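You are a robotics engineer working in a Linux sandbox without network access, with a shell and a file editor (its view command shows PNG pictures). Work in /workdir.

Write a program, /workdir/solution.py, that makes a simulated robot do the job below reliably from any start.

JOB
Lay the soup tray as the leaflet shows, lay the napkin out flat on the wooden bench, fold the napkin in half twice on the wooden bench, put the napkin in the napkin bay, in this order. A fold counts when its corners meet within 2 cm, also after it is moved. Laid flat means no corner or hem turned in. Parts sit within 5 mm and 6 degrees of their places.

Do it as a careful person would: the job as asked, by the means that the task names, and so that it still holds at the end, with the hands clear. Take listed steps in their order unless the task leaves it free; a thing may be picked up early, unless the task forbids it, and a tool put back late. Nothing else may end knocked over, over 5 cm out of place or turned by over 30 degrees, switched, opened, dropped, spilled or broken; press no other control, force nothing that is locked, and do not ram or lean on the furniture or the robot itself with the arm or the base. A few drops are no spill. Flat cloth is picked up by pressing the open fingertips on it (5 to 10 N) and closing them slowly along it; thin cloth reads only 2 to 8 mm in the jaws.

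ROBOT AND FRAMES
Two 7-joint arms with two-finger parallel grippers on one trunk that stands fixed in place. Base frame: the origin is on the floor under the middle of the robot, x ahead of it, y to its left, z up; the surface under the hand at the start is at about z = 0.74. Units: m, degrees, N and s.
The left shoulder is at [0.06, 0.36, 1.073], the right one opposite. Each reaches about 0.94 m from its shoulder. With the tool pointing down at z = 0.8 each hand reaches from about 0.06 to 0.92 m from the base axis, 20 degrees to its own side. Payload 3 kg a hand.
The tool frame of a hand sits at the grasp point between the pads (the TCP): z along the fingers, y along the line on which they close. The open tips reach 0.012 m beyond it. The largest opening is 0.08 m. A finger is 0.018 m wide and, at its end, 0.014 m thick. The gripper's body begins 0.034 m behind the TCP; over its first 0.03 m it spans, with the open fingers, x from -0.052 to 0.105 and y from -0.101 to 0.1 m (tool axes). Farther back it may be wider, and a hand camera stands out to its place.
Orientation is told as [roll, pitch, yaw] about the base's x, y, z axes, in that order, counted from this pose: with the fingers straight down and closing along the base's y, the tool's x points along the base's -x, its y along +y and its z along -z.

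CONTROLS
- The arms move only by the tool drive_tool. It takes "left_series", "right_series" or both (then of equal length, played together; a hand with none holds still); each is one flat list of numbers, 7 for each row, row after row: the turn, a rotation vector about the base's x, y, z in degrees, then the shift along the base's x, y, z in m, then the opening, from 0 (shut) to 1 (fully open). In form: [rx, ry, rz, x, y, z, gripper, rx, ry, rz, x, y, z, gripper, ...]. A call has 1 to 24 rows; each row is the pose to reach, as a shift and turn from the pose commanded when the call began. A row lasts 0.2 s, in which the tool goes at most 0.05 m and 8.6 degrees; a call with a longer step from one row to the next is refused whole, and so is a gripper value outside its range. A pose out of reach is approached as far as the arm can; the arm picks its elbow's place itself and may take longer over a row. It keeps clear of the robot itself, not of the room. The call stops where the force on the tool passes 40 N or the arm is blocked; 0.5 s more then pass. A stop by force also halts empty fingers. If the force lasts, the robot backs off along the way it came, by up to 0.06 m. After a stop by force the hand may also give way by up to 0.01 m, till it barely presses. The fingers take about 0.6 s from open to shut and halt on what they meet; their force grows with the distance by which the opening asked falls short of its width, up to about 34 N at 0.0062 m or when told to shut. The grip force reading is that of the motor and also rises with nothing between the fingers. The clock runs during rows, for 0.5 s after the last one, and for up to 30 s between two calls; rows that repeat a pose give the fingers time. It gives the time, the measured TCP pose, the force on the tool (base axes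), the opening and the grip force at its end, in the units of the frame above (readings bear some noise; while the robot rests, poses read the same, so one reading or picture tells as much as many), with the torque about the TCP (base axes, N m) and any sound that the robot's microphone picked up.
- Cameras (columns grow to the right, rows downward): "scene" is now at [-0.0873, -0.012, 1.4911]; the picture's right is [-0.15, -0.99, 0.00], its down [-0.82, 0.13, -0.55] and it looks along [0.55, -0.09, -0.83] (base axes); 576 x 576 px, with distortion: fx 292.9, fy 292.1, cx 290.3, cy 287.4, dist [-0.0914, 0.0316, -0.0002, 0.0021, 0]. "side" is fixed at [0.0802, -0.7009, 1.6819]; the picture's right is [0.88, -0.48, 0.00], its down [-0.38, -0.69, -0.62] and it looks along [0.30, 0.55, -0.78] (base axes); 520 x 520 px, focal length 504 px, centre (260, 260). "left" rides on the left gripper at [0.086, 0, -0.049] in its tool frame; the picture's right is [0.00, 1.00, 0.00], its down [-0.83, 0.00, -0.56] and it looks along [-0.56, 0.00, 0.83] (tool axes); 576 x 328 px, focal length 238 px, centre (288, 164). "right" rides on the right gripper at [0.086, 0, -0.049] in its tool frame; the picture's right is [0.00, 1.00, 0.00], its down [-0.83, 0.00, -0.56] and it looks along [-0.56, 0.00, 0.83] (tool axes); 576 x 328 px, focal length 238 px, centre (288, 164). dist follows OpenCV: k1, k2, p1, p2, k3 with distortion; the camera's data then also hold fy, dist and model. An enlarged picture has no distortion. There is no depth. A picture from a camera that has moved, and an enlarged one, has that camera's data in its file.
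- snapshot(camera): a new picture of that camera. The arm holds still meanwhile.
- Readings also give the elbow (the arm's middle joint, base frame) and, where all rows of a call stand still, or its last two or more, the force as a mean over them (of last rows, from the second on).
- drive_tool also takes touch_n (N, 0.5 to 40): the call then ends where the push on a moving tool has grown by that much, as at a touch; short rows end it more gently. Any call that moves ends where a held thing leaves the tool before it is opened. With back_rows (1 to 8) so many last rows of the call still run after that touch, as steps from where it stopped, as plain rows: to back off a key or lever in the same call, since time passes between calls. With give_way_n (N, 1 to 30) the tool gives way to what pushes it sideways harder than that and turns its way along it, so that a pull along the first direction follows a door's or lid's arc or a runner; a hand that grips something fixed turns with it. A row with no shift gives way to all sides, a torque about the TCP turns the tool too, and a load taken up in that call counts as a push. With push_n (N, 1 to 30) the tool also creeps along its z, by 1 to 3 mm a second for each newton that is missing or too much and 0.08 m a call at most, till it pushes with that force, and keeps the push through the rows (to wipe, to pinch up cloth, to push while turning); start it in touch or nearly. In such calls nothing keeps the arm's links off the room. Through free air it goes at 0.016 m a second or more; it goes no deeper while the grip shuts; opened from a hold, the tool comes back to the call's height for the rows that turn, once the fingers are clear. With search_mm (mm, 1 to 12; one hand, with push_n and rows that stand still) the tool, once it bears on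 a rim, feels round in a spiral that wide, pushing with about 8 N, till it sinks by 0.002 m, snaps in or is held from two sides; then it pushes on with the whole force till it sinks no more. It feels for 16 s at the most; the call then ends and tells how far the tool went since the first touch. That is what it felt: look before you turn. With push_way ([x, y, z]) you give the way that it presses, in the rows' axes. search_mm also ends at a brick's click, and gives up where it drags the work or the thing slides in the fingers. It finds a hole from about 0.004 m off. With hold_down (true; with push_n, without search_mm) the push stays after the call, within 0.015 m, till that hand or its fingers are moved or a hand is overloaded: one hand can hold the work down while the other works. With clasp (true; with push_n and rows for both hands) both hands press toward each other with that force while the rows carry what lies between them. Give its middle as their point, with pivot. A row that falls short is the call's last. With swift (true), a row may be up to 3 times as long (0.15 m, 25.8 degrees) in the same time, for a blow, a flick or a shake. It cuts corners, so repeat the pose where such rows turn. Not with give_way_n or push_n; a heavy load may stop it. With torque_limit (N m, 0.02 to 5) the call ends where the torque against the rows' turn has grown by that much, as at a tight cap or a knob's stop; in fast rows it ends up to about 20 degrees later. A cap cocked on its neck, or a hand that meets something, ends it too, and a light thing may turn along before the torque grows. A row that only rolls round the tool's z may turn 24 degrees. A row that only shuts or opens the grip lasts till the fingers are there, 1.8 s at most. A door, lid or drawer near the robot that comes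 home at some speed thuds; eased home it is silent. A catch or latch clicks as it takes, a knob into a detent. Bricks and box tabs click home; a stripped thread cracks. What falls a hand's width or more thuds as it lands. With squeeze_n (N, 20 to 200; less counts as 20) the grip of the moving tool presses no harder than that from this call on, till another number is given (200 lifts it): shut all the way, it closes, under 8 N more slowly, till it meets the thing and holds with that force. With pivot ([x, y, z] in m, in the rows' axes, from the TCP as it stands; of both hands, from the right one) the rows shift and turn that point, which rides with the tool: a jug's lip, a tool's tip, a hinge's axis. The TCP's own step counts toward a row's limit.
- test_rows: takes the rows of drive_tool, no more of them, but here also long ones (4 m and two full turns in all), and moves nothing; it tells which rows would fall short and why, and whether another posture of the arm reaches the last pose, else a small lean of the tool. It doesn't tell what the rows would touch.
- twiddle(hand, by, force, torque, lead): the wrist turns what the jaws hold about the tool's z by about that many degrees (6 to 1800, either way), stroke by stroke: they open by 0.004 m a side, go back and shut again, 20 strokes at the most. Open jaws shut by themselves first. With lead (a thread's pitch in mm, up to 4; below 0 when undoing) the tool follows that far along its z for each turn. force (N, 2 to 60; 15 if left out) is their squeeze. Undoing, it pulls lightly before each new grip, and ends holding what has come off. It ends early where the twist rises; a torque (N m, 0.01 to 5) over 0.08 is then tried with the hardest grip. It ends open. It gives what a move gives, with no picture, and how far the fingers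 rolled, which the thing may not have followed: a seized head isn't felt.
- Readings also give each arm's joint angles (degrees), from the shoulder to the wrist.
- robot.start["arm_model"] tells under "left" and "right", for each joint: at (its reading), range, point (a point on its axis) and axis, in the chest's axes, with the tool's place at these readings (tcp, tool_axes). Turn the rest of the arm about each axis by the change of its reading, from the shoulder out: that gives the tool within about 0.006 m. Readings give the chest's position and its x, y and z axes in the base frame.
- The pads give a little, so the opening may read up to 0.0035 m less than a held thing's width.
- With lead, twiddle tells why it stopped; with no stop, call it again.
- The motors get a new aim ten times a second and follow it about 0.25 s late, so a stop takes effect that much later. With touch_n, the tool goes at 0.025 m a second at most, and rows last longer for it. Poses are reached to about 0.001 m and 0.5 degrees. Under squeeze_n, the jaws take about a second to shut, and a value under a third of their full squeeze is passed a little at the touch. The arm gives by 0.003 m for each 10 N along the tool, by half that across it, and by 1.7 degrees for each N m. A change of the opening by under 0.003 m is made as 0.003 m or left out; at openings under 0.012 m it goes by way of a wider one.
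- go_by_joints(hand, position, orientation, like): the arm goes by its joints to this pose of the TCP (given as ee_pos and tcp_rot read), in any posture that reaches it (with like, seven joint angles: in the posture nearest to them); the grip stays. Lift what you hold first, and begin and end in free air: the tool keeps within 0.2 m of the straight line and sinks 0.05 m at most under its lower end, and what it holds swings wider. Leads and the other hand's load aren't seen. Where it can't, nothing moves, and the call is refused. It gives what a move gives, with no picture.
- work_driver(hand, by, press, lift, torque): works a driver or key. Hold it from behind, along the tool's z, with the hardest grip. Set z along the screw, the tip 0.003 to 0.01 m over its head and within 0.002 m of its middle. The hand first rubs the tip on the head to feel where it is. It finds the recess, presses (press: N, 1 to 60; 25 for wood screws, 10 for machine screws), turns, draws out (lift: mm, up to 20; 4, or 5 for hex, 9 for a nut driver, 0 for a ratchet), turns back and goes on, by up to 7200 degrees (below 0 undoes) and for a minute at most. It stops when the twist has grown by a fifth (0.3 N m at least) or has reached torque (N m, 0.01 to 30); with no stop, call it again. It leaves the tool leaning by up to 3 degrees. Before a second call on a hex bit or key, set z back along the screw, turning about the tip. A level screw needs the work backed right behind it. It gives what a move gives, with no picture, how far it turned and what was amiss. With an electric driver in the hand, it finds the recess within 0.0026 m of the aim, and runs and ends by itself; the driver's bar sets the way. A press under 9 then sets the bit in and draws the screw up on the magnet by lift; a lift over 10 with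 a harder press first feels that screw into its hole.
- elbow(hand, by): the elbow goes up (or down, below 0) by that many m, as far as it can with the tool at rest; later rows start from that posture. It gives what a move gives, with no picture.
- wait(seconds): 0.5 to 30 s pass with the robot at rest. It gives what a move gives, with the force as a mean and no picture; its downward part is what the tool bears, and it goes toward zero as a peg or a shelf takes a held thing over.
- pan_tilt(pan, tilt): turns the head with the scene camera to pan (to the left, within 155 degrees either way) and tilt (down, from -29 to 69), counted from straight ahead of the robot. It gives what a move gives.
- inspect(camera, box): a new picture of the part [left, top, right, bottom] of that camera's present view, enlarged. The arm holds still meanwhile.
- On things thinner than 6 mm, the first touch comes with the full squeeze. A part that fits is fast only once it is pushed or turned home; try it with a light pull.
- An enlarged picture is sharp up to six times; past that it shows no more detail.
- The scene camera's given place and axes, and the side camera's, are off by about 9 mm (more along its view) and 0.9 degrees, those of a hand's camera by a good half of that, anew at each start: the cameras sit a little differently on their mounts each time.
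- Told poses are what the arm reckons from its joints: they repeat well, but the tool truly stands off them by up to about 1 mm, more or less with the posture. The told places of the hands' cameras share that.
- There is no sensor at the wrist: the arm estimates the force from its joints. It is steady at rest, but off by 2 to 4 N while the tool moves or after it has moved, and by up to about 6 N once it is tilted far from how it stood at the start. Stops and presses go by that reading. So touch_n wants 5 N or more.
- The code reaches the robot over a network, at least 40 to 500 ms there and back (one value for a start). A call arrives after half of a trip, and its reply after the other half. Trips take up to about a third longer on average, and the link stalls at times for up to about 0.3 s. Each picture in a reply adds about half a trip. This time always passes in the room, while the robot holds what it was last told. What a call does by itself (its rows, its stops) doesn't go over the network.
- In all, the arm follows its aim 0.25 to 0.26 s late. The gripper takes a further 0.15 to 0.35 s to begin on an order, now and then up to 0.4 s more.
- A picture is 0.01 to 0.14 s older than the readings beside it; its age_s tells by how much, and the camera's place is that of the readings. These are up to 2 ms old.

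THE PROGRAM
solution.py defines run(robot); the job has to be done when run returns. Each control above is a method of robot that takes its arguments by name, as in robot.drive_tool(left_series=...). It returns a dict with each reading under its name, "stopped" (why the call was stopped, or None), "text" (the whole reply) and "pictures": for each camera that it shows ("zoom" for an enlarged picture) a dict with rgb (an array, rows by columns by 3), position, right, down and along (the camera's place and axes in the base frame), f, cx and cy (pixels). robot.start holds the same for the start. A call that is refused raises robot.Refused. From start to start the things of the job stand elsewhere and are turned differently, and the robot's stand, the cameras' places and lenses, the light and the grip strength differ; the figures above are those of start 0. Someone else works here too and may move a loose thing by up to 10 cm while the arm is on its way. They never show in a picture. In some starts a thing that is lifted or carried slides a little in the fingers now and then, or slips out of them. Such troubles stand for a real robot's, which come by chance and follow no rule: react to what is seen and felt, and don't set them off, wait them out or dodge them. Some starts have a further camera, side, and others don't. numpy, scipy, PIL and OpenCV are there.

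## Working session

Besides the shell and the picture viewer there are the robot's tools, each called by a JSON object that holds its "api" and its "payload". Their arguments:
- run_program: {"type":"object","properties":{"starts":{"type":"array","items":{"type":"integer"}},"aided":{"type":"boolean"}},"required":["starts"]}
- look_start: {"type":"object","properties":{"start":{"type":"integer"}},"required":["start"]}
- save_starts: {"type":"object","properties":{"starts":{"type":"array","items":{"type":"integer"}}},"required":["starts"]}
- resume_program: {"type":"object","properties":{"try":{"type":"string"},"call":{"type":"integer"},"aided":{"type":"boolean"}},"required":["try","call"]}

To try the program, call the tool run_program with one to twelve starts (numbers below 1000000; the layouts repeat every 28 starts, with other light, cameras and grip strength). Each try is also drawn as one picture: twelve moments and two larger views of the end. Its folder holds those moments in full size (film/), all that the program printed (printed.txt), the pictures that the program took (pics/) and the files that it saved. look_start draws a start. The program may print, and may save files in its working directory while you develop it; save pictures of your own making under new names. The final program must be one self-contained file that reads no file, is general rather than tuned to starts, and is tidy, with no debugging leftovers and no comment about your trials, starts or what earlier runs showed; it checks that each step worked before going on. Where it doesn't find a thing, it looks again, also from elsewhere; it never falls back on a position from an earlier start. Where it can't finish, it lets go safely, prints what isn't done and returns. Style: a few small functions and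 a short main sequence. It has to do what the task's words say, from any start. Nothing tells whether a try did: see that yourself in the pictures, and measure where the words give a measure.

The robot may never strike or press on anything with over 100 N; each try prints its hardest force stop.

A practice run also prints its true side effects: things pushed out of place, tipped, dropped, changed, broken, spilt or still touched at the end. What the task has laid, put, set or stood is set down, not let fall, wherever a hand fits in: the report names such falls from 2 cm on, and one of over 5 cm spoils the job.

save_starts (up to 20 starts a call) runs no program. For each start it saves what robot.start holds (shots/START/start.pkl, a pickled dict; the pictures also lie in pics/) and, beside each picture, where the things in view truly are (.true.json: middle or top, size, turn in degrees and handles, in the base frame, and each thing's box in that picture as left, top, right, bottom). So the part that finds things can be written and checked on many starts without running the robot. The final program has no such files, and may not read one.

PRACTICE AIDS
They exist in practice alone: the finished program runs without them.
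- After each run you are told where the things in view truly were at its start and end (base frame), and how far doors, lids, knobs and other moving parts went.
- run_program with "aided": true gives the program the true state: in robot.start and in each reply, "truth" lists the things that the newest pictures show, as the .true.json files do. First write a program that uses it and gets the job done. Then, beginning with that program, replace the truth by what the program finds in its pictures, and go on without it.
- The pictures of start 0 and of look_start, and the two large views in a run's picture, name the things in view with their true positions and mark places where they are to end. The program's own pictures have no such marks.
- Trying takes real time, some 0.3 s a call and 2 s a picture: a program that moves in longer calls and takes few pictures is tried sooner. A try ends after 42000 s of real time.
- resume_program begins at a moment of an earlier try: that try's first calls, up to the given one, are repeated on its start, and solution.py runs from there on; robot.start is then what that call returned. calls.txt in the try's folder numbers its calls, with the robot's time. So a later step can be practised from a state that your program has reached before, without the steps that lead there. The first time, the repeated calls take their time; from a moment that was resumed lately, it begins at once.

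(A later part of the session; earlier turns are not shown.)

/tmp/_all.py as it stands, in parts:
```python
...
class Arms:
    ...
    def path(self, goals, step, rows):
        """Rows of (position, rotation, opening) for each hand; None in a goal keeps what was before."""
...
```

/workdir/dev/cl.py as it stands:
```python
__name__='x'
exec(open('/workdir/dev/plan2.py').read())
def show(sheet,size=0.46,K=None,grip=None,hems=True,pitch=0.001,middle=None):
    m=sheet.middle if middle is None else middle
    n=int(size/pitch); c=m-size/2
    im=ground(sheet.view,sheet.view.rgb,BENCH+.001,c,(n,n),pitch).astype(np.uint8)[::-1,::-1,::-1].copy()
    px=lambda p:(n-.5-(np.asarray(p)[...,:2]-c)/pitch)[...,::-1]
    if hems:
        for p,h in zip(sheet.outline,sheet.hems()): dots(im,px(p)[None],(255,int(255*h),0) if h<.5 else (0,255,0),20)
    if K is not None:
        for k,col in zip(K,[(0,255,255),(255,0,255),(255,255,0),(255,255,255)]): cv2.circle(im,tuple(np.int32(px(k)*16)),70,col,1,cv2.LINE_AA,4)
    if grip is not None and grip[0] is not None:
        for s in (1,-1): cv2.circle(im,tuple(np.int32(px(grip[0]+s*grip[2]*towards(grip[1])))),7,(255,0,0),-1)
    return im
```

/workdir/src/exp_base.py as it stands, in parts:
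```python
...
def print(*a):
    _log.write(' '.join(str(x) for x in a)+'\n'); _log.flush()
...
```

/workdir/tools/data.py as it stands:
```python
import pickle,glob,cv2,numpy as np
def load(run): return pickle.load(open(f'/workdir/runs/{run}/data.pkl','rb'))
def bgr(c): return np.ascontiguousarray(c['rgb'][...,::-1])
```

```bash
cd /workdir; grep -n "STAGE 2" runs/068_start12/log.txt; awk '/STAGE 2/{f=1} f' runs/068_start12/log.txt | cut -c1-230 | head -60; cat runs/068_start12/printed.txt | tail -5
```

```text
258:STAGE 2 t=406 NAP open 0.25 top 0.765 d [16, 18, 5, 6, 10, 14] K [[433, 304, 741], [419, 311, 741], [428, 295, 742], [428, 300, 741]]
STAGE 2 t=406 NAP open 0.25 top 0.765 d [16, 18, 5, 6, 10, 14] K [[433, 304, 741], [419, 311, 741], [428, 295, 742], [428, 300, 741]]
edge -0.2235 -92.07 [0.4209 0.4402 0.4215 0.2893 0.5697 0.2947 0.578 0.4459]
  go t=409.1 r=1839   (l [0.4923 0.3673 0.9104] [0.1 0 46.4] err 1.2 [-0.6 0.5 -0.5] 0.0497 0.1)
repose left [0.4911 0.3673 0.91] (-0.8 -3.2 -0.2 150 0 33.4 45.3)
  go t=412.4 r=1847   (l [0.491 0.367 0.7664] [0.1 -0.1 45.7] err 0.5 [-2.8 0.5 -0.8] 0.0497 0.1)
  go t=414.0 r=1858  {'push_n': 7} (l [0.4909 0.3669 0.7548] [0 -0.2 45.7] err 11.6 [-4.2 0.2 5.7] 0.0497 0)
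  go t=415.2 r=1874  {'push_n': 7} (l [0.4909 0.3669 0.7547] [0 -0.2 45.7] err 0.1 [-4.5 -0.1 6.5] 0.0497 0.1)
  go t=420.6 r=1928  {'push_n': 7} (l [0.5004 0.5419 0.7546] [0.1 -0.1 -45.7] err 0.6 [-4 -3.2 9.3] 0.0497 0.4)
  go t=421.6 r=1939  {'push_n': 7} (l [0.5003 0.542 0.7547] [0.1 -0.1 -45.7] err 0.4 [-3.4 -2.7 6.8] 0.0497 0.4)
  go t=422.9 r=1948   (l [0.4995 0.5427 0.8464] [-0.2 0 -45.7] err 3.7 [-0.8 -0.6 -1.6] 0.0497 0)
  go t=425.1 r=1952   (l [0.5702 0.5361 0.9191] [0.1 34 0] err 1.4 [-1.7 -0.3 0.2] 0.0799 0)
  view 27 left [-34.9 30.6 22.3 99.1 -18 86.8 -5.6]
 sheet v27 share 0.258 whole 1 [0.5026 0.5334] NAP open 0.25 top 0.765 d [17, 21, 5, 6, 10, 16] K [[439, 602, 739], [446, 608, 725], [431, 608, 739], [436, 607, 738]]
edge 0.02282 2.057 [0.5767 0.61 0.4329 0.6122 0.4276 0.464 0.571 0.4529]
  go t=428.1 r=1958   (l [0.4904 0.6643 0.8463] [-60.1 -0.3 -2.4] err 1 [0.8 1.6 -0.8] 0.0698 0.1)
  go t=430.1 r=1962   (l [0.4873 0.585 0.7414] [-59.8 0.2 -2] err 1 [1.1 2.6 -0.8] 0.0698 0.1)
  go t=432.3 r=1976   (l [0.4874 0.6016 0.7499] [-60.1 0 -1.9] err 1 [0.8 0.1 0] 0.0076 0)
  go t=433.9 r=1988   (l [0.4877 0.6008 0.7518] [-60.5 -0.1 -2] err 2.1 [1 -0.7 4.3] 0.0036 30.3)
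  face (0.0036 0.0799) NAP open 0.25 top 0.765 d [15, 20, 5, 8, 11, 16] K [[441, 606, 743], [451, 617, 741], [433, 612, 748], [438, 611, 748]]
bay (185 275 40) 0
  go t=437.9 r=2026   (l [0.4829 0.4727 1.02] [0.4 0 -2.1] err 2.2 [-1.3 0.8 -1.2] 0.0032 29.3)
  go t=442.4 r=2068   (l [0.4396 -0.1026 1.026] [39.8 -0.2 -84.8] err 1.3 [-0.4 -0.7 -1.7] 0.0032 28.8)
  go t=445.1 r=2095   (l [0.4393 -0.104 0.9077] [40.2 0 -85] err 0.9 [-0.4 0.6 0] 0.0032 28.4)
  go t=448.5 r=2128   (l [0.3115 -0.1152 0.8003] [40.2 0 -85.1] err 0.5 [0.3 0 0.3] 0.0032 29.6)
  in bay (0.0032 0.0799) NAP open 0.22 top 0.821 d [18, 36, 7, 14, 20, 31] K [[304, -70, 800], [311, -77, 815], [288, -66, 789], [295, -68, 790]]
  go t=451.2 r=2152   (l [0.3124 -0.1147 0.8004] [39.7 -0.2 -85] err 0.6 [0.8 -0.3 0.2] 0.0461 0)
  open (0.0461 0.0799) NAP open 0.23 top 0.787 d [18, 23, 6, 4, 9, 21] K [[290, -73, 768], [291, -80, 785], [282, -68, 768], [287, -71, 767]]
  go t=452.8 r=2165   (l [0.2923 -0.1168 0.8228] [40 0.5 -85.1] err 0.6 [-0.4 -0.1 -1.1] 0.0461 0.1)
  go t=457.9 r=2177   (l [0.4444 -0.1263 0.9113] [0.2 34.1 0.2] err 0.6 [-1.2 -1.3 -1.9] 0.0799 0)
  view 28 left [-101.6 -48.1 133.3 84.8 50.6 95 21.8]
 sheet v28 share 0.260 whole 1 [0.3591 -0.1275] NAP open 0.25 top 0.777 d [14, 14, 7, 4, 10, 15] K [[287, -67, 749], [280, -76, 757], [277, -66, 747], [284, -65, 748]]
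laid [0.1744 0.15 0.1454 0.1413] [0.1048 0.078]
STAGE 3 t=457 NAP open 0.25 top 0.777 d [14, 14, 7, 4, 10, 15] K [[287, -67, 749], [280, -76, 757], [277, -66, 747], [284, -65, 748]]
TROUBLE the napkin is not in its bay
  go t=461.7 r=2185   (l [0.6355 0.3163 1.072] [0 34.1 0] err 1.1 [-1.2 0.4 -1.2] 0.0799 0)
  view 29 left [-138 -43.4 120.9 73.2 27.9 115.7 -15.4]
 sheet v29 share 0.023 whole 0 [0.3647 -0.0727] NAP open 0.25 top 0.777 d [14, 14, 7, 4, 10, 15] K [[287, -67, 749], [280, -76, 757], [277, -66, 747], [284, -65, 748]]
  go t=463.9 r=2191   (l [0.6972 0.3885 1.061] [0 9.8 0.1] err 0.3 [-1.6 -1.1 1.1] 0.0799 0)
  view 30 left [-135.3 -38.8 116 86 31.6 86.4 -21.5]
 sheet v30 share 0.000 whole 0 [0.35 -0.0117] NAP open 0.25 top 0.777 d [14, 14, 7, 4, 10, 15] K [[287, -67, 749], [280, -76, 757], [277, -66, 747], [284, -65, 748]]
  go t=466.0 r=2196   (l [0.5361 0.3682 1.071] [0.1 33.6 0.1] err 0.5 [0.5 0.5 0.4] 0.0799 0.1)
  view 31 left [-116.4 -26.3 105.5 103.8 16.4 102.7 -18]
 sheet v31 share 0.000 whole 0 [0.05 -0.0317] NAP open 0.25 top 0.777 d [14, 14, 7, 4, 10, 15] K [[287, -67, 749], [280, -76, 757], [277, -66, 747], [284, -65, 748]]
  go t=469.4 r=2204   (l [0.5191 -0.0733 1.072] [0.1 34.2 0] err 0.5 [-1.5 0.8 -1.1] 0.0799 0)
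  view 32 left [-112.8 -46.3 126.8 64.3 48.3 116.7 23.2]
 sheet v32 share 0.249 whole 1 [0.3558 -0.1316] NAP open 0.25 top 0.777 d [14, 14, 7, 4, 10, 15] K [[287, -67, 749], [280, -76, 757], [277, -66, 747], [284, -65, 748]]
choice 0.035 None 4
by one -0.8035 ([0.2975 -0.1868] 0)
  go t=473.3 r=2212   (l [0.2969 -0.1865 0.9093] [0 0.2 -66.8] err 1 [-1.2 -1.1 -0.2] 0.04 0)
repose left [0.2975 -0.1868 0.91] (64.9 20.1 1.7 116.9 -0.9 43 0.4)
  go t=479.3 r=2229   (l [0.2974 -0.1864 0.7762] [0 -0.1 -66.3] err 0.5 [-1.3 -0.4 0] 0.04 0.1)
  go t=480.9 r=2244  {'push_n': 7} (l [0.2979 -0.1874 0.7741] [-0.2 -0.1 -66.4] err 2.4 [-2 1.4 6.3] 0.04 0.1)
  go t=483.7 r=2270  {'push_n': 7} (l [0.2974 -0.1875 0.774] [-0.3 0.1 -66.3] err 0.5 [-3.5 0.3 9] 0.0079 0.4)
  go t=484.9 r=2281   (l [0.297 -0.1877 0.774] [0 0 -66.2] err 1.1 [-1.5 -1.8 4.3] 0 28.2)
  pinched (0 0.0799) NAP open 0.25 top 0.774 d [14, 15, 6, 4, 10, 15] K [[294, -63, 749], [287, -72, 757], [285, -62, 746], [291, -62, 747]]
TROUBLE the fingers missed the napkin
  go t=486.3 r=2290   (l [0.297 -0.1869 0.8486] [0 0 -66.3] err 1.6 [-1.4 -0.8 -1] 0 28.3)
  go t=489.2 r=2295   (l [0.4416 -0.1309 1.071] [0.1 33.9 0.2] err 0.7 [-1.1 0.2 -1] 0.0799 0)
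  view 33 left [45.7 29.3 -2 77 24 98.8 42.3]
 sheet v33 share 0.247 whole 1 [0.3663 -0.1267] NAP open 0.25 top 0.774 d [14, 14, 6, 3, 9, 14] K [[294, -63, 749], [287, -72, 757], [285, -62, 747], [291, -62, 748]]
```

```bash
cd /workdir; for s in 0 1 21 25; do echo == $s; grep -B6 "could not be carried" runs/068_start$s/log.txt | cut -c1-250 | head -9; done
```

```text
== 0
  go t=107.8 r=318  {'push_n': 7} (l [0.586 0.2568 0.7571] [0.4 -14.5 -176.3] err 1.8 [1.3 -2.5 6.2] 0.0085 2.2) (r [0.484 0.2511 0.7555] [0.1 -15.2 3.9] err 0.7 [-0.2 -2.6 7.2] 0.0073 0.1)
  go t=109.0 r=326   (l [0.5856 0.2571 0.7571] [0 -14.4 -176.3] err 1.1 [0.4 -1.1 5.7] 0.0038 23.7) (r [0.4838 0.252 0.7558] [0.1 -14.8 3.9] err 1.2 [-0.3 -0.9 5.5] 0.0019 25.2)
  pinched (0.0038 0.0019) NAP open 0.32 top 0.778 d [188, 204, 261, 130, 366, 62] K [[438, 225, 741], [614, 291, 740], [707, 473, 741], [565, 254, 747]]
  go t=112.6 r=359   (l [0.58 0.3437 1.03] [0.3 -15.5 -175.8] err 343.6 [-2 -1 -0.4] 0.0038 23.1) (r [0.4739 0.3313 1.024] [4.9 -18.2 2.9] err 262.8 [2.6 -0.1 -0.2] 0.0019 25.2)
  hang (0.0038 0.0019) NAP open 0.15 top 1.030 d [177, 204, 261, 132, 309, 67] K [[434, 304, 998], [605, 339, 971], [634, 371, 772], [559, 341, 1020]]
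  go t=115.3 r=384   (l [0.5873 0.2627 0.7928] [-0.1 -15 -175.6] err 1.2 [-3.2 0 0.5] 0.0038 23.2) (r [0.4805 0.2554 0.7945] [0.1 -15.2 3.8] err 1.3 [5.7 -0.5 -0.1] 0.0019 25.4)
TROUBLE the napkin could not be carried
== 1
  go t=154.6 r=506   (l [0.5524 0.3078 0.7556] [0.6 -8.3 -106.6] err 1.3 [1.7 -3 6.9] 0.0037 25.7) (r [0.5112 0.1676 0.7545] [-0.1 -9 74] err 1 [1.8 0 6] 0.008 3)
  go t=156.2 r=519   (l [0.5519 0.3079 0.7558] [0.5 -8.4 -106.5] err 1.9 [1.4 -3.5 2.7] 0.0037 25.9) (r [0.5103 0.1679 0.7546] [0 -9 74] err 2.1 [1.3 0.5 2.8] 0.008 3)
  pinched (0.0037 0.008) NAP open 0.30 top 0.781 d [111, 78, 208, 172, 43, 270] K [[514, 179, 763], [420, 123, 746], [494, 147, 742], [595, 329, 741]]
  go t=157.8 r=533 stopped in row 3 (right hand): the held thing left the tool; the commanded pose is now the measured one  (l [0.5273 0.3182 0.8516] [-0.6 -8.8 -106.3] err 343.3 [-1 -2.7 -2.1] 0.0035 25.5) (r [0.484 0.1721 0.8522] [0 -8.4 73.4] err 
  hang (0.0035 0) NAP open 0.26 top 0.876 d [111, 83, 146, 115, 39, 215] K [[537, 220, 771], [460, 144, 746], [520, 201, 741], [555, 330, 799]]
  go t=161.4 r=560   (l [0.547 0.3115 0.7934] [-0.2 -8.7 -106.4] err 0.7 [-1.1 -3.4 -1] 0.0035 26.4) (r [0.5056 0.1664 0.7934] [0.1 -8.4 73.4] err 0.7 [0.4 -0.4 0.5] 0 20.5)
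TROUBLE the napkin could not be carried
--
  go t=450.3 r=1907   (l [0.5064 0.1593 0.7563] [0.3 -14.6 -174.7] err 1.1 [1.5 -2.7 6.6] 0.002 26.2) (r [0.4053 0.1505 0.7548] [-0.4 -14.9 5.5] err 1 [-0.8 -0.5 5.6] 0.002 13.4)
== 21
  go t=179.6 r=625  {'push_n': 7} (l [0.5207 0.2351 0.7548] [0.2 -10.9 -167] err 1.2 [-0.2 -1.4 5.5] 0.0075 0.1) (r [0.3983 0.208 0.7552] [-0.1 -11.7 13.3] err 1.1 [0.5 -2 6.2] 0.0115 12)
  go t=181.3 r=637   (l [0.5198 0.2361 0.7548] [0.3 -11.2 -167.1] err 1.7 [-0.2 -0.7 4.1] 0.002 19.7) (r [0.3977 0.2083 0.7552] [-0.1 -11.7 13.2] err 1.2 [-0.4 -1.2 4.4] 0.0095 27.6)
  pinched (0.002 0.0095) NAP open 0.54 top 0.768 d [127, 142, 234, 254, 178, 328] K [[375, 304, 741], [384, 177, 742], [523, 205, 740], [597, 426, 764]]
  go t=183.7 r=654 stopped in row 2 (right hand): the held thing left the tool; the commanded pose is now the measured one  (l [0.5184 0.2485 0.8167] [-0.2 -11.6 -166.6] err 324.3 [1 -1.4 -0.9] 0.002 19.5) (r [0.3909 0.2172 0.815] [0.1 -11 13.1] err 
  hang (0.002 0) NAP open 0.49 top 0.817 d [146, 60, 243, 256, 164, 289] K [[379, 294, 741], [460, 172, 744], [513, 199, 742], [597, 426, 763]]
  go t=187.4 r=680   (l [0.521 0.2417 0.7931] [0.2 -11.5 -166.6] err 0.9 [-0.2 -0.8 0.4] 0.002 20) (r [0.3934 0.2116 0.7942] [0.3 -11.6 13.1] err 1 [-0.2 -0.1 -0.6] 0 0.1)
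TROUBLE the napkin could not be carried
--
  go t=306.1 r=1266   (l [0.5429 0.2685 0.7557] [0.2 -14.7 -172.9] err 1 [0.7 -2 4.8] 0.002 18.9) (r [0.4396 0.2566 0.7555] [0.2 -14.6 7.1] err 1.2 [0.9 -0.2 6] 0.005 6.9)
== 25
  go t=287.8 r=1091  {'push_n': 7} (l [0.6033 0.3107 0.7556] [0.1 -13.8 -159.5] err 1.1 [0.7 -3.3 8.4] 0.0078 0.1) (r [0.5037 0.2734 0.7559] [0 -14.4 20.6] err 1.8 [-1.8 0 6.3] 0.0069 0.8)
  go t=289.0 r=1103   (l [0.6032 0.3109 0.7557] [0 -14.1 -159.5] err 0.9 [0.5 -1.6 6.8] 0.002 15) (r [0.5029 0.2735 0.7561] [0.1 -14.5 20.6] err 1.1 [-2.3 0.7 6.8] 0.0019 19.8)
  pinched (0.002 0.0019) NAP open 0.38 top 0.771 d [227, 102, 145, 214, 302, 45] K [[460, 162, 741], [612, 331, 740], [596, 432, 743], [631, 291, 748]]
  go t=292.7 r=1131   (l [0.5741 0.3917 1.03] [0.3 -14.2 -159] err 299.1 [-4 -2.3 -1.7] 0.002 15.8) (r [0.4723 0.3429 1.008] [3.5 -19.3 20] err 208.2 [2.3 0.6 1.4] 0.0019 18.8)
  hang (0.002 0.0019) NAP open 0.15 top 1.030 d [163, 244, 215, 187, 188, 322] K [[462, 382, 866], [420, 287, 741], [629, 405, 783], [598, 377, 994]]
  go t=293.7 r=1142   (l [0.5762 0.3916 1.033] [-0.1 -13.9 -159.4] err 252.2 [-4.5 -1.7 -1.2] 0.002 14.6) (r [0.4704 0.3479 1.023] [3.5 -19.9 20] err 241.6 [1.6 3.2 0.5] 0.0019 19.2)
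TROUBLE the napkin could not be carried
--
  go t=471.5 r=1935  {'push_n': 7} (l [0.6091 0.244 0.7551] [0.3 -13.9 -176.1] err 1.7 [0 -2.5 5.4] 0.0079 0.1) (r [0.5048 0.2377 0.7562] [0.3 -14.8 4.5] err 1.4 [-0.9 -0.8 7.7] 0.0075 0.1)
```

```bash
cd /workdir; cat dev/t15.py; python dev/t15.py 068 | cut -c1-200 | head -70
```

```text
import re,glob,sys,numpy as np
np.set_printoptions(suppress=True,precision=1,linewidth=200)
rows=[]
def parse(l):
    out={}
    for m in re.finditer(r'\((l|r) \[(.*?)\] \[(.*?)\] err \S+ \[(.*?)\] (\S+) (\S+)\)',l):
        out[m[1]]=(np.array(m[2].split(),float),np.array(m[3].split(),float),np.array(m[4].split(),float),float(m[5]),float(m[6]))
    return out
for f in glob.glob('runs/%s_start*/log.txt'%sys.argv[1]):
    L=open(f).read().splitlines()
    for i,l in enumerate(L):
        if l.startswith('  pinched'):
            j=i-1
            while 'push_n' not in L[j]: j-=1
            k=j
            while 'push_n' in L[k]: k-=1
            pre,press,close,last=parse(L[k]),parse(L[j-1]),parse(L[j]),parse(L[i-1])
            for h in close:
                if h in pre and h in press:
                    rows.append((h=='l',len(close),pre[h][2][2],1000*(pre[h][0][2]-press[h][0][2]),press[h][2][2],1000*(press[h][0][2]-close[h][0][2]),close[h][2][2],1000*last[h][3]))
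R=np.array(rows)
for h in (1,0):
  for n in (1,2):
    Q=R[(R[:,0]==h)&(R[:,1]==n)]
    if len(Q)==0: continue
    print('left' if h else 'right',n,len(Q),'miss',(Q[:,7]<.5).sum(),'mean ok',Q[Q[:,7]>=.5,2:].mean(0),'mean miss',Q[Q[:,7]<.5,2:].mean(0) if (Q[:,7]<.5).any() else '')
for lo,hi in ((-9,1),(1,2),(2,3),(3,4),(4,5),(5,7),(7,30)):
    Q=R[(R[:,5]>=lo)&(R[:,5]<hi)]; print('sink in close',lo,hi,len(Q),'miss',(Q[:,7]<.5).sum())
print(R[R[:,7]<.5])
left 1 55 miss 7 mean ok [-0.3 12.9  7.4  0.1  6.5  2.8] mean miss [-0.1  7.9  5.8 -0.2  6.5  0. ]
left 2 64 miss 10 mean ok [-0.1 10.3  6.7 -0.   6.9  2.5] mean miss [ 0.1 10.1 10.2 -0.1  5.5  0. ]
right 2 64 miss 7 mean ok [ 0.1 10.2  6.6 -0.   6.2  2.4] mean miss [-0.3 10.6  7.5 -0.1  5.7  0. ]
sink in close -9 1 181 miss 24
sink in close 1 2 1 miss 0
sink in close 2 3 0 miss 0
sink in close 3 4 0 miss 0
sink in close 4 5 0 miss 0
sink in close 5 7 0 miss 0
sink in close 7 30 1 miss 0
[[ 1.   1.   0.8 11.8  4.9 -0.1  7.4  0. ]
 [ 1.   1.  -1.1 14.   4.3 -0.2  5.2  0. ]
 [ 1.   1.   0.7 12.3  5.3 -0.1  6.9  0. ]
 [ 1.   1.  -1.3 11.9  7.4  0.   7.9  0. ]
 [ 1.   2.  -0.3  9.8  7.3  0.   2.1  0. ]
 [ 0.   2.  -1.6 11.4 12.3 -0.2 -1.2  0. ]
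 [ 0.   2.  -0.3 10.8  7.3 -0.2  7.6  0. ]
 [ 0.   2.   0.6 10.6  6.   0.   7.7  0. ]
 [ 1.   2.   0.8 10.7  7.5  0.   5.7  0. ]
 [ 1.   2.   0.7 10.9 32.4 -0.3  3.7  0. ]
 [ 0.   2.  -0.4  9.4  5.5  0.   7.5  0. ]
 [ 0.   2.  -1.3 10.6  8.3 -0.1  4.7  0. ]
 [ 0.   2.   0.5 10.3  7.1 -0.3  7.1  0. ]
 [ 1.   1.   0.   2.1  6.3  0.1  9.   0. ]
 [ 1.   1.  -1.2  1.7  5.9  0.   7.8  0. ]
 [ 1.   1.   1.5  1.8  6.4 -0.8  1.   0. ]
 [ 1.   2.   0.6  9.4  5.2 -0.3  0.9  0. ]
 [ 1.   2.  -0.2 10.2  9.1 -0.2  6.   0. ]
 [ 1.   2.   0.3  9.6 11.9 -0.6  0.6  0. ]
 [ 1.   2.   0.1 10.5  7.4  0.   8.9  0. ]
 [ 1.   2.   0.3 10.2  7.2  0.1 10.8  0. ]
 [ 1.   2.  -0.9  9.8  6.8  0.   5.9  0. ]
 [ 0.   2.   0.2 11.2  5.9 -0.2  6.2  0. ]
 [ 1.   2.  -0.1 10.2  7.1 -0.2 10.   0. ]]
```

```bash
cd /workdir; cat dev/sheets.py; cat dev/lib.py; cat > dev/t18.py <<'EOF'
# misses of two-hand pinches: sheet before with the fingers drawn, sheet after
import re,glob,sys,pickle,numpy as np
sys.path.insert(0,'/workdir/dev')
from lib import *
def parse(l):
    out={}
    for m in re.finditer(r'\((l|r) \[(.*?)\] \[(.*?)\] err \S+ \[(.*?)\] (\S+) (\S+)\)',l):
        out[m[1]]=(np.array(m[2].split(),float),np.array(m[3].split(),float),np.array(m[4].split(),float),float(m[5]),float(m[6]))
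    return out
EOF
grep -B9 "missed the napkin" runs/068_start3/log.txt | cut -c1-260 | head -44
```

```text
"""sheets.py scale run... : every top view of the napkin with the grip chosen"""
exec(open('/workdir/dev/cl.py').read())
import re,ast
def sheets(run):
    out=[]
    for line in open(rundir(run)+'/log.txt'):
        m=re.match(r' sheet v(\d+) share (\S+) whole (\d) \[(\S+) (\S+)\] (.*)',line)
        if m:
            K=np.array(ast.literal_eval(m[6].split(' K ')[1]))/1000 if ' K ' in m[6] else None
            out.append(dict(n=int(m[1]),share=float(m[2]),mid=np.array([float(m[4]),float(m[5])]),K=K,grip=None,txt=''))
        m=re.match(r'(choice \S+ \(|fold 1 )\(\[(\S+) (\S+)\] (\S+) \S+ (\S+)\) (.*)',line)
        if m: out[-1]['grip']=(np.array([float(m[2]),float(m[3])]),float(m[4]),float(m[5])); out[-1]['txt']=m[6].split(')')[0][:9]
        m=re.match(r'by one \S+ \(\[(\S+) (\S+)\]',line)
        if m: out[-1]['grip']=(np.array([float(m[1]),float(m[2])]),0,0)
        if line.startswith('TROUBLE') and out: out[-1]['txt']+=' !'

    return out
if len(sys.argv)>2:
    ims=[];labs=[]
    for run in sys.argv[2:]:
        for d in sheets(run):
            if d['share']<0.06: continue
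            sh=Sheet(getview(run,d['n']),d['mid'],BENCH+.001)
            ims.append(cv2.resize(show(sh,0.48,d['K'],d['grip']),(int(sys.argv[1]),)*2,interpolation=cv2.INTER_AREA)); labs.append('%s v%d %.2f %s'%(run.split('start')[1],d['n'],d['share'],d['txt']))
    mont(ims,'/workdir/view/a.png',max(1,1800//int(sys.argv[1])),1,labs)
import sys,glob,time,pickle,os; sys.path.insert(0,'/workdir/tools')
os.environ.setdefault('OFFLINE','1')
from data import load,bgr
from mont import mont
from truth import truth
_src=''.join(open(f).read() for f in sorted(glob.glob('/workdir/part/*.py')))+open('/workdir/dev/hooks.py').read()
open('/tmp/_all.py','w').write(_src)
exec(compile(_src,'/tmp/_all.py','exec'))
DEV=_D
def dots(im,uv,col=(0,255,0),r=10):
    for u in np.clip(uv,-100,2000): cv2.circle(im,(int((u[0]-.5)*16),int((u[1]-.5)*16)),r,col,-1,cv2.LINE_AA,4)
KIND=_KIND
def rundir(run): return sorted(glob.glob('/workdir/runs/%s*'%run),key=len)[0]
def getview(run,n):
    c=pickle.load(open('%s/view%03d.pkl'%(rundir(run),n),'rb')); c['rgb']=cv2.imdecode(c['rgb'],1)
    v=View(c,c['mount'],c['wood']); p,R=c['tcp']; DEV['truth']=c['truth']
    for f in fingers(c['width']): v.free&=~v.cover(f@R.T+p,7)
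    return v
repose right [0.5839 0.1354 0.91] (42.7 40.2 0.8 83.4 -0.6 56.2 -31.2)
  go t=247.4 r=1015   (l [0.6729 0.4575 0.7968] [0 0.4 -105.3] err 1.1 [1.3 0.9 -0.2] 0.0357 0.1) (r [0.5974 0.184 0.7968] [0 -0.2 74.8] err 0.5 [-0.6 1.1 0.4] 0.0364 0.1)
lay ([0.6847 0.2847] 80 -1 0.1425) 1
  go t=248.9 r=1024   (l [0.6722 0.4591 0.7638] [-0.1 -0.3 -105.3] err 0.7 [0.8 1.3 -0.9] 0.0357 0.1) (r [0.5971 0.1834 0.7641] [0 0.4 74.3] err 0.3 [-0.2 1 1.1] 0.0364 0.1)
  go t=250.5 r=1032  {'push_n': 7} (l [0.6725 0.4593 0.7541] [0.1 -0.3 -105.3] err 9.7 [0.3 1.8 3.7] 0.0354 0.1) (r [0.5976 0.1836 0.7531] [-0.1 0.4 74.3] err 11 [-1.1 1 3.6] 0.0364 0.1)
  go t=251.7 r=1041  {'push_n': 7} (l [0.6724 0.4592 0.754] [0.3 -0.2 -105.3] err 0.2 [0 2.4 6.8] 0.0354 0.1) (r [0.5978 0.184 0.7529] [-0.3 0.3 74.3] err 0.5 [-1.4 0.4 7] 0.0364 0.3)
  go t=254.3 r=1062  {'push_n': 7} (l [0.6605 0.4623 0.754] [0.2 -0.2 -105.3] err 1.7 [2.1 -1 5.9] 0.0071 1.1) (r [0.5847 0.1879 0.753] [-0.2 0.2 74.4] err 0.5 [0 -0.2 7] 0.0065 1.1)
  go t=255.5 r=1069   (l [0.6598 0.4627 0.754] [0.6 -0.2 -105.3] err 1.3 [2.1 -0.9 7.2] 0 16.4) (r [0.5846 0.1883 0.7529] [-0.4 0 74.3] err 1.2 [-0.7 -0.1 6.7] 0.0014 34.8)
  pinched (0 0.0014) NAP open 0.81 top 0.756 d [302, 217, 293, 240, 377, 373] K [[670, 469, 740], [591, 177, 740], [381, 228, 756], [435, 516, 741]]
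TROUBLE the fingers missed the napkin
--
  go t=283.1 r=1142   (l [0.4705 0.4919 0.7962] [0 -0.1 -102.7] err 1 [0.7 -0.2 -1.5] 0.0364 0.1) (r [0.4139 0.2318 0.7968] [0 0.2 77.4] err 0.3 [0.4 1.4 0.2] 0.0364 0.1)
lay ([0.4143 0.3368] 80 1 0.1329) 1
  go t=284.2 r=1145   (l [0.4707 0.4914 0.7649] [-0.2 0.3 -102.2] err 1 [0.3 1 -0.9] 0.0364 0.1) (r [0.4135 0.232 0.7644] [0 0.2 77.5] err 0.4 [-0.8 0.7 0.2] 0.0364 0)
  go t=285.9 r=1152  {'push_n': 7} (l [0.4711 0.4914 0.7535] [-0.1 0.4 -102.2] err 11.4 [-1.4 -1.8 9.8] 0.0364 0) (r [0.4138 0.2322 0.7535] [0 0.2 77.4] err 10.9 [-0.3 1.7 1.6] 0.0364 0.1)
  go t=287.1 r=1157  {'push_n': 7} (l [0.471 0.4913 0.7536] [-0.1 0.4 -102.2] err 0.2 [0.8 -1 3.3] 0.0364 0.1) (r [0.4138 0.2324 0.7532] [0.1 0.1 77.4] err 0.4 [0.3 1 5.9] 0.0364 0.1)
  go t=289.7 r=1170  {'push_n': 7} (l [0.4846 0.489 0.7535] [0 0.4 -102.3] err 0.7 [-2.3 1.7 6.2] 0.0082 0.4) (r [0.4267 0.2304 0.7534] [-0.1 -0.2 77.3] err 1.3 [-0.8 2.5 6.2] 0.0085 0.5)
  go t=290.9 r=1176   (l [0.4849 0.489 0.7536] [0 0.5 -102.2] err 0.9 [-0.7 0.3 0.6] 0.002 24.5) (r [0.4269 0.23 0.7535] [-0.4 0 77.3] err 1 [-1 1.3 5.4] 0 5.6)
  go t=292.3 r=1184   (l [0.4839 0.4888 0.7537] [-0.1 0.4 -102.3] err 2.2 [-1.1 1 -1.1] 0.002 24.4) (r [0.4271 0.2296 0.7534] [-0.4 0.1 77.3] err 2.1 [-0.6 2 2.3] 0 5.3)
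  pinched (0.002 0) NAP open 0.77 top 0.759 d [303, 202, 295, 229, 366, 371] K [[683, 466, 741], [608, 172, 741], [412, 220, 741], [458, 511, 741]]
TROUBLE the fingers missed the napkin
--
repose right [0.6196 0.1614 0.91] (36 45.2 7.8 77.3 1.9 50.5 -45)
  go t=391.3 r=1536   (l [0.6484 0.4822 0.7966] [0.1 -0.3 -95.3] err 0.5 [1.1 -0.5 0.2] 0.0357 0.1) (r [0.6246 0.2117 0.7987] [-0.2 -9.9 84.6] err 0.8 [-0.5 1.1 -0.2] 0.0354 0.1)
lay ([0.7096 0.2842] 80 -1 0.1396) 1
  go t=392.4 r=1541   (l [0.6485 0.4828 0.764] [-0.2 0.2 -94.7] err 0.5 [-0.6 0.4 -0.1] 0.0357 0.1) (r [0.6235 0.2111 0.7647] [-0.1 -9.9 84.6] err 0.9 [-1 2.5 -0.5] 0.0354 0.2)
  go t=394.0 r=1551  {'push_n': 7} (l [0.6499 0.4826 0.7538] [0.3 0.2 -94.8] err 10.3 [-1.9 0.8 6.9] 0.0357 0.1) (r [0.625 0.2138 0.7542] [-0.2 -9.9 85] err 10.9 [-1.2 1 4.6] 0.0354 0)
  go t=395.2 r=1560  {'push_n': 7} (l [0.6499 0.4826 0.7538] [0.3 0.2 -94.8] err 0 [-1.7 0.7 7.1] 0.0357 0) (r [0.6252 0.2141 0.7541] [-0.3 -9.9 85] err 0.4 [-2.7 -0.1 8.1] 0.0354 0)
  go t=398.6 r=1586  {'push_n': 7} (l [0.6374 0.4837 0.754] [0.3 0.3 -94.8] err 1.5 [-1.3 -0.5 10] 0.0014 1.2) (r [0.6127 0.2156 0.7543] [-0.2 -10 84.7] err 1.5 [2.4 0.5 7.7] 0.0071 1.4)
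  go t=399.8 r=1596   (l [0.6365 0.4839 0.7541] [0.2 0.1 -94.8] err 1.3 [0.7 -0.5 7.6] 0 16.2) (r [0.612 0.2159 0.7545] [-0.1 -10 85.1] err 1.1 [2.3 1 6.3] 0.002 31)
  pinched (0 0.002) NAP open 0.81 top 0.755 d [302, 223, 298, 235, 381, 374] K [[643, 494, 740], [622, 193, 741], [399, 202, 751], [408, 500, 741]]
TROUBLE the fingers missed the napkin
```

```bash
cd /workdir; cat > dev/t18.py <<'EOF'
# two-hand pinches: where the fingers were relative to the nearest true corner, and how it moved
import re,glob,sys,ast,numpy as np
def parse(l):
    out={}
    for m in re.finditer(r'\((l|r) \[(.*?)\] \[(.*?)\] err \S+ \[(.*?)\] (\S+) (\S+)\)',l):
        out[m[1]]=(np.array(m[2].split(),float),np.array(m[3].split(),float),np.array(m[4].split(),float),float(m[5]),float(m[6]))
    return out
rows=[]
for f in sorted(glob.glob('runs/%s_start*/log.txt'%sys.argv[1])):
    L=open(f).read().splitlines(); K=None; way=None
    for i,l in enumerate(L):
        if l.startswith(' sheet') and ' K ' in l: K=np.array(ast.literal_eval(l.split(' K ')[1]),float)
        m=re.match(r'(choice \S+ \(|fold 1 )\(\[(\S+) (\S+)\] (\S+) (\S+) (\S+)\)',l)
        if m: way=np.radians(float(m[4])+90*float(m[5])); line=np.radians(float(m[4]))
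        if l.startswith('  pinched') and ' K ' in l:
            K2=np.array(ast.literal_eval(l.split(' K ')[1]),float)
            j=i-1
            while 'push_n' not in L[j]: j-=1
            press,close,last=parse(L[j-1]),parse(L[j]),parse(L[i-1])
            if len(close)<2: continue
            w=np.array([np.cos(way),np.sin(way)]); 
            for h,sg in (('l',1),('r',-1)):
                a=sg*np.array([np.cos(line),np.sin(line)])
                p=press[h][0][:2]*1000; c=p+38*w+11*a
                k=np.linalg.norm(K[:,:2]-c,axis=1).argmin(); d=K[k,:2]-c
                near=np.linalg.norm(d)<25
                mv=K2[k]-K[k]
                rows.append((last[h][3]<.0005,f.split('start')[1].split('/')[0],h,near,(int(d@w),int(d@a)) if near else '',(int(mv[:2]@w),int(mv[:2]@a),int(mv[2])) if near else '',press[h][0][2],press[h][1][:2],close[h][1][:2],press[h][2][2],close[h][2][2],close[h][3],close[h][4],last[h][3]))
for r in sorted(rows,key=lambda r:(r[0],r[3])):
    if r[0] or r[3]: print(*r)
EOF
python dev/t18.py 068
```

```text
False 0 r True (-4, 7) (-20, -8, -1) 0.7555 [ -0.3 -16.3] [  0.  -16.4] 6.1 6.6 0.0115 0.0 0.0034
False 0 l True (9, 20) (1, -9, -1) 0.7548 [ -0.2 -13.3] [ -0.1 -13.4] 7.8 7.9 0.0024 4.1 0.0022
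False 0 r True (-8, 5) (-21, -5, 0) 0.7557 [ -0.3 -16.9] [ -0.1 -17.3] 5.9 8.0 0.0077 0.1 0.0017
False 0 r True (1, 4) (-42, 4, 0) 0.754 [-0.3 -4.1] [-0.1 -4.2] 7.1 8.3 0.0071 0.1 0.0017
False 0 l True (0, 0) (-28, 0, -1) 0.7532 [0.  0.1] [0.3 0.4] 6.5 5.7 0.0076 0.0 0.0016
False 0 r True (0, 2) (-28, -14, -5) 0.7532 [ 0.  -0.2] [ 0.  -0.2] 7.3 7.3 0.0082 0.1 0.0016
False 0 l True (-16, 12) (-27, -13, 2) 0.7533 [0. 0.] [0.  0.1] 7.4 5.6 0.0076 0.9 0.0018
False 0 r True (-3, -1) (-22, 0, -1) 0.7531 [ 0.  -0.4] [ 0.1 -0.3] 6.4 6.5 0.0083 0.1 0.0019
False 0 l True (0, 0) (-25, 1, -2) 0.7534 [0.  0.2] [0.3 0.4] 6.0 6.4 0.0071 0.1 0.002
False 0 r True (0, -3) (-28, 1, -12) 0.7532 [-0.1 -0.3] [ 0.1 -0.3] 7.1 6.7 0.007 0.9 0.002
False 1 r True (0, 10) (-23, 2, 0) 0.7539 [  0.2 -12.6] [ -0.1 -12.6] 7.0 5.5 0.0077 0.0 0.002
False 1 l True (-1, 13) (-26, 1, 0) 0.7539 [0.  0.2] [0.1 0.1] 6.1 9.6 0.007 0.0 0.002
False 1 r True (1, 5) (-32, 2, 0) 0.7526 [ 0.  -0.3] [ 0.  -0.2] 5.9 5.5 0.0085 0.1 0.0018
False 12 r True (-17, 4) (-33, -4, -16) 0.759 [ -0.2 -18.2] [ -0.1 -18.5] 5.1 7.0 0.0072 0.1 0.0025
False 12 r True (2, 7) (-3, -7, 0) 0.7553 [ 0.2 -5.2] [ 0.1 -5.5] 6.7 1.3 0.0076 0.5 0.0018
False 12 l True (1, 2) (-26, 0, 0) 0.7537 [-0.1 -0.4] [ 0.  -0.2] 2.9 5.1 0.0068 0.2 0.0018
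False 12 r True (-3, 16) (-37, 0, 0) 0.7535 [-0.1 -0.2] [-0.2  0.1] 7.1 7.8 0.0029 1.5 0.0018
False 12 l True (1, 1) (-31, 0, -1) 0.7534 [0.2 0. ] [0.2 0.3] 6.2 6.1 0.0022 2.6 0.0014
False 12 r True (0, 15) (-21, -6, -5) 0.7556 [ -0.1 -20. ] [ -0.4 -20.2] 7.0 6.4 0.0076 0.0 0.0018
False 12 l True (3, 2) (-29, 0, 0) 0.7535 [0.1 0.1] [0.4 0.1] 6.8 8.6 0.0083 0.0 0.0022
False 12 r True (-2, 5) (-36, 1, -1) 0.7534 [ 0.  -0.3] [-0.2 -0.1] 7.2 7.3 0.0032 5.2 0.0018
False 13 r True (0, 18) (-23, 0, 1) 0.7539 [ 0.  -4.2] [ 0.  -4.2] 7.1 9.5 0.0078 0.2 0.0019
False 13 r True (0, 12) (-23, -6, 6) 0.7557 [ -0.2 -18.8] [  0.  -18.8] 7.2 9.3 0.0081 0.1 0.0019
False 15 l True (-4, 6) (-20, 0, 0) 0.7537 [ 0.  -0.1] [0.  0.1] 7.8 8.4 0.0084 0.2 0.002
False 15 r True (2, 0) (-30, 0, -1) 0.7537 [-0.1  0. ] [-0.2  0. ] 5.9 7.4 0.0026 1.8 0.002
False 15 l True (-1, 5) (-23, -1, 0) 0.7538 [ 0.1 -0.3] [0.1 0.1] 4.6 4.8 0.0024 3.4 0.0018
False 15 r True (-2, 2) (-31, -1, -1) 0.7537 [0. 0.] [ 0.  -0.3] 7.9 7.0 0.008 0.1 0.0019
False 21 l True (-14, -17) (-6, 2, -1) 0.7548 [  0.1 -10.9] [  0.2 -10.9] 8.5 5.5 0.0075 0.1 0.002
False 21 r True (0, 12) (-25, -2, -2) 0.7552 [  0.  -11.5] [ -0.1 -11.7] 10.1 6.2 0.0115 12.0 0.0095
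False 21 l True (-19, -5) (-10, 7, -14) 0.7555 [ -0.1 -14.7] [  0.1 -14.4] 6.8 6.3 0.0077 0.1 0.002
False 21 r True (-8, 4) (-35, 36, 0) 0.7554 [  0.  -14.4] [  0.  -14.7] 8.3 7.4 0.0073 5.0 0.0043
False 21 l True (-2, 9) (-35, 2, -14) 0.7537 [-0.1 -8.1] [ 0.1 -8.2] 8.0 6.8 0.0083 0.1 0.002
False 23 r True (4, -2) (-12, 1, 0) 0.7544 [-0.2 -0.2] [-0.1 -0.2] 6.6 7.2 0.0031 5.9 0.002
False 23 l True (-1, 8) (-36, -2, 0) 0.7546 [ 0.1 -7.7] [ 0.  -7.5] 5.1 3.5 0.0086 0.3 0.002
False 23 l True (-14, -8) (-28, 0, -1) 0.7537 [ 0.3 -0.2] [0.4 0.2] 6.7 8.0 0.0078 0.0 0.002
False 23 r True (0, 3) (-33, 0, -4) 0.7534 [0.1 0.2] [0.  0.2] 6.9 4.4 0.0023 5.1 0.002
False 25 l True (-12, -3) (-22, 3, -10) 0.7556 [  0.  -13.6] [  0.1 -13.6] 6.4 8.9 0.0083 4.2 0.0023
False 25 r True (6, 12) (0, 2, 0) 0.7574 [ -0.2 -13.4] [ -0.7 -13.5] 1.2 3.5 0.0257 0.0 0.0025
False 25 l True (1, 9) (-24, -1, -2) 0.7558 [ -0.2 -13.8] [  0.1 -13.8] 6.6 8.4 0.0078 0.1 0.002
False 25 l True (0, 10) (-25, 2, 0) 0.7551 [  0.1 -14. ] [  0.3 -13.9] 8.7 5.4 0.0079 0.1 0.0021
False 3 l True (1, 0) (-27, 0, -1) 0.7535 [0.1 0.1] [0.4 0. ] 7.2 4.5 0.0068 0.1 0.002
False 3 r True (0, 9) (-24, -2, -3) 0.7538 [ -0.2 -10.6] [ -0.4 -10.9] 7.3 7.1 0.0078 0.2 0.0017
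False 3 l True (3, 7) (-27, 0, 0) 0.7535 [0.  0.1] [-0.1  0.1] 4.4 8.1 0.0078 0.6 0.002
False 3 r True (-2, 1) (-32, 0, -1) 0.753 [-0.1 -0.1] [-0.1  0. ] 6.8 6.9 0.002 4.4 0.0014
False 3 r True (-15, 0) (-27, -1, -1) 0.7529 [-0.3  0.3] [-0.2  0.2] 7.0 7.0 0.0065 1.1 0.0014
False 3 l True (2, 5) (-23, 0, 0) 0.7536 [-0.1  0.4] [0.  0.4] 3.3 6.2 0.0082 0.4 0.002
False 3 r True (-5, 12) (-30, 0, -7) 0.7534 [-0.3 -0.1] [-0.1 -0.3] 5.8 5.8 0.0024 6.0 0.0017
False 3 r True (-10, 12) (-28, -2, 0) 0.7541 [-0.3 -9.9] [ -0.2 -10. ] 8.1 7.7 0.0071 1.4 0.002
False 5 l True (-21, -7) (-26, -2, -1) 0.7555 [ -0.1 -11.7] [ -0.1 -11.7] 1.8 9.1 0.0037 9.6 0.002
False 5 r True (1, 9) (-27, -1, 0) 0.7555 [ -0.1 -11.8] [ -0.1 -12. ] 6.0 7.5 0.0077 0.0 0.0017
False 5 l True (0, 23) (-25, 0, 2) 0.7538 [0.2 0. ] [ 0.2 -0.1] 7.5 6.2 0.0067 1.0 0.0018
False 5 r True (3, 6) (-15, -1, 6) 0.755 [-0.1 -6.8] [-0.3 -7.2] 5.2 7.8 0.007 0.2 0.0019
False 5 r True (5, -1) (-14, 1, 0) 0.7539 [ 0.  -0.4] [ 0.  -0.3] 4.8 -1.0 0.0257 0.0 0.0022
False 5 r True (3, -1) (-29, -1, -1) 0.7539 [ 0.1 -0.2] [ 0.  -0.5] 5.6 7.3 0.0079 0.0 0.0022
False 5 r True (2, -1) (-29, 0, -1) 0.754 [ 0.  -0.1] [ 0.3 -0.2] 6.8 7.2 0.0083 0.0 0.0022
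False 5 r True (1, 7) (-25, 0, 0) 0.7539 [0. 0.] [-0.1 -0.3] 5.8 6.7 0.0082 0.3 0.0018
False 6 l True (18, 11) (-13, 0, -8) 0.7551 [-0.2 -4.2] [ 0.1 -4.5] 6.1 6.7 0.011 13.4 0.009
False 6 r True (3, 11) (-29, -4, 0) 0.7556 [ -0.1 -20. ] [ -0.1 -20.4] 5.2 6.6 0.0079 0.0 0.0031
False 6 r True (6, 7) (-27, 0, 0) 0.7546 [-0.2 -9.1] [-0.3 -9. ] 7.6 6.3 0.0075 0.1 0.002
False 6 l True (-4, 15) (-23, -2, 0) 0.7539 [-0.2  0.5] [-0.1  0.4] 7.4 7.9 0.007 0.1 0.0018
False 6 r True (-2, 21) (-19, -5, -4) 0.7551 [  0.  -12.8] [  0.1 -13. ] 5.5 6.5 0.0077 0.1 0.0022
False 6 l True (0, -1) (-26, 0, -3) 0.7536 [0.1 0.1] [0.2 0.3] 7.1 7.6 0.0075 1.2 0.002
False 6 r True (-2, 10) (-25, 0, -10) 0.7535 [-0.1 -0.2] [ 0.3 -0.2] 7.1 6.3 0.0055 1.6 0.002
False 6 l True (-3, 2) (-22, -1, -8) 0.7537 [0. 0.] [0.1 0.1] 2.6 3.9 0.0077 0.1 0.0018
False 6 r True (0, 1) (-27, 0, -1) 0.7537 [ 0.1 -0.1] [-0.3 -0.2] 6.9 6.7 0.0024 2.0 0.0015
True 0 l False   0.7546 [-0.1 -6.6] [-0.1 -6.7] 7.5 5.7 0.0083 0.1 0.0
True 1 r False   0.7535 [ 0.2 -1.4] [ 0.1 -1.7] 7.1 7.1 0.0073 0.1 0.0
True 13 l False   0.7561 [  0.5 -14.8] [  0.4 -14.9] 5.2 0.9 0.0089 0.0 0.0
True 23 r False   0.7536 [ 0.2 -0.1] [ 0.3 -0.4] 6.0 7.7 0.0078 0.0 0.0
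True 5 l False   0.7537 [0.1 0.4] [-0.2  0.2] 7.4 8.9 0.0071 0.0 0.0
True 6 l False   0.7545 [-0.2 -3.6] [-0.5 -3.6] 7.3 2.1 0.0257 0.1 0.0
True 6 r False   0.754 [ 0.1 -3.9] [ 0.2 -4. ] 12.3 -1.2 0.0286 0.6 0.0
True 0 l True (-12, -11) (-34, -2, -20) 0.7534 [-0.1 -0.3] [ 0.  -0.3] 32.4 3.7 0.0082 0.1 0.0
True 0 r True (-1, 2) (3, -4, 0) 0.7538 [-0.3 -0.1] [-0.2 -0.5] 5.5 7.5 0.0065 0.2 0.0
True 0 r True (1, 0) (5, -10, 0) 0.7539 [-0.5  0. ] [-0.5  0.1] 8.3 4.7 0.0072 0.0 0.0
True 3 l True (-9, -1) (-32, 0, -1) 0.754 [ 0.3 -0.2] [ 0.2 -0.2] 6.8 5.9 0.0071 1.1 0.0
True 3 r True (-6, 1) (-32, 0, -15) 0.7532 [0.1 0.1] [-0.1 -0.2] 5.9 6.2 0.0085 0.5 0.0
True 3 l True (-14, 0) (-31, 0, -1) 0.7538 [0.3 0.2] [0.3 0.3] 7.1 10.0 0.0014 1.2 0.0
True 5 l True (2, 0) (-29, 6, 0) 0.7537 [0.1 0.1] [0.3 0.2] 9.1 6.0 0.0017 1.3 0.0
True 5 l True (-4, 4) (3, 2, -3) 0.7539 [ 0.  -0.2] [ 0.  -0.1] 11.9 0.6 0.0271 0.1 0.0
True 5 l True (-1, 8) (-13, 6, -2) 0.7537 [ 0.  -0.2] [0.  0.1] 7.2 10.8 0.0074 0.2 0.0
True 6 r True (4, 2) (-35, -1, -1) 0.7535 [ 0.  -0.2] [ 0.1 -0.2] 7.3 7.6 0.0079 1.0 0.0
```

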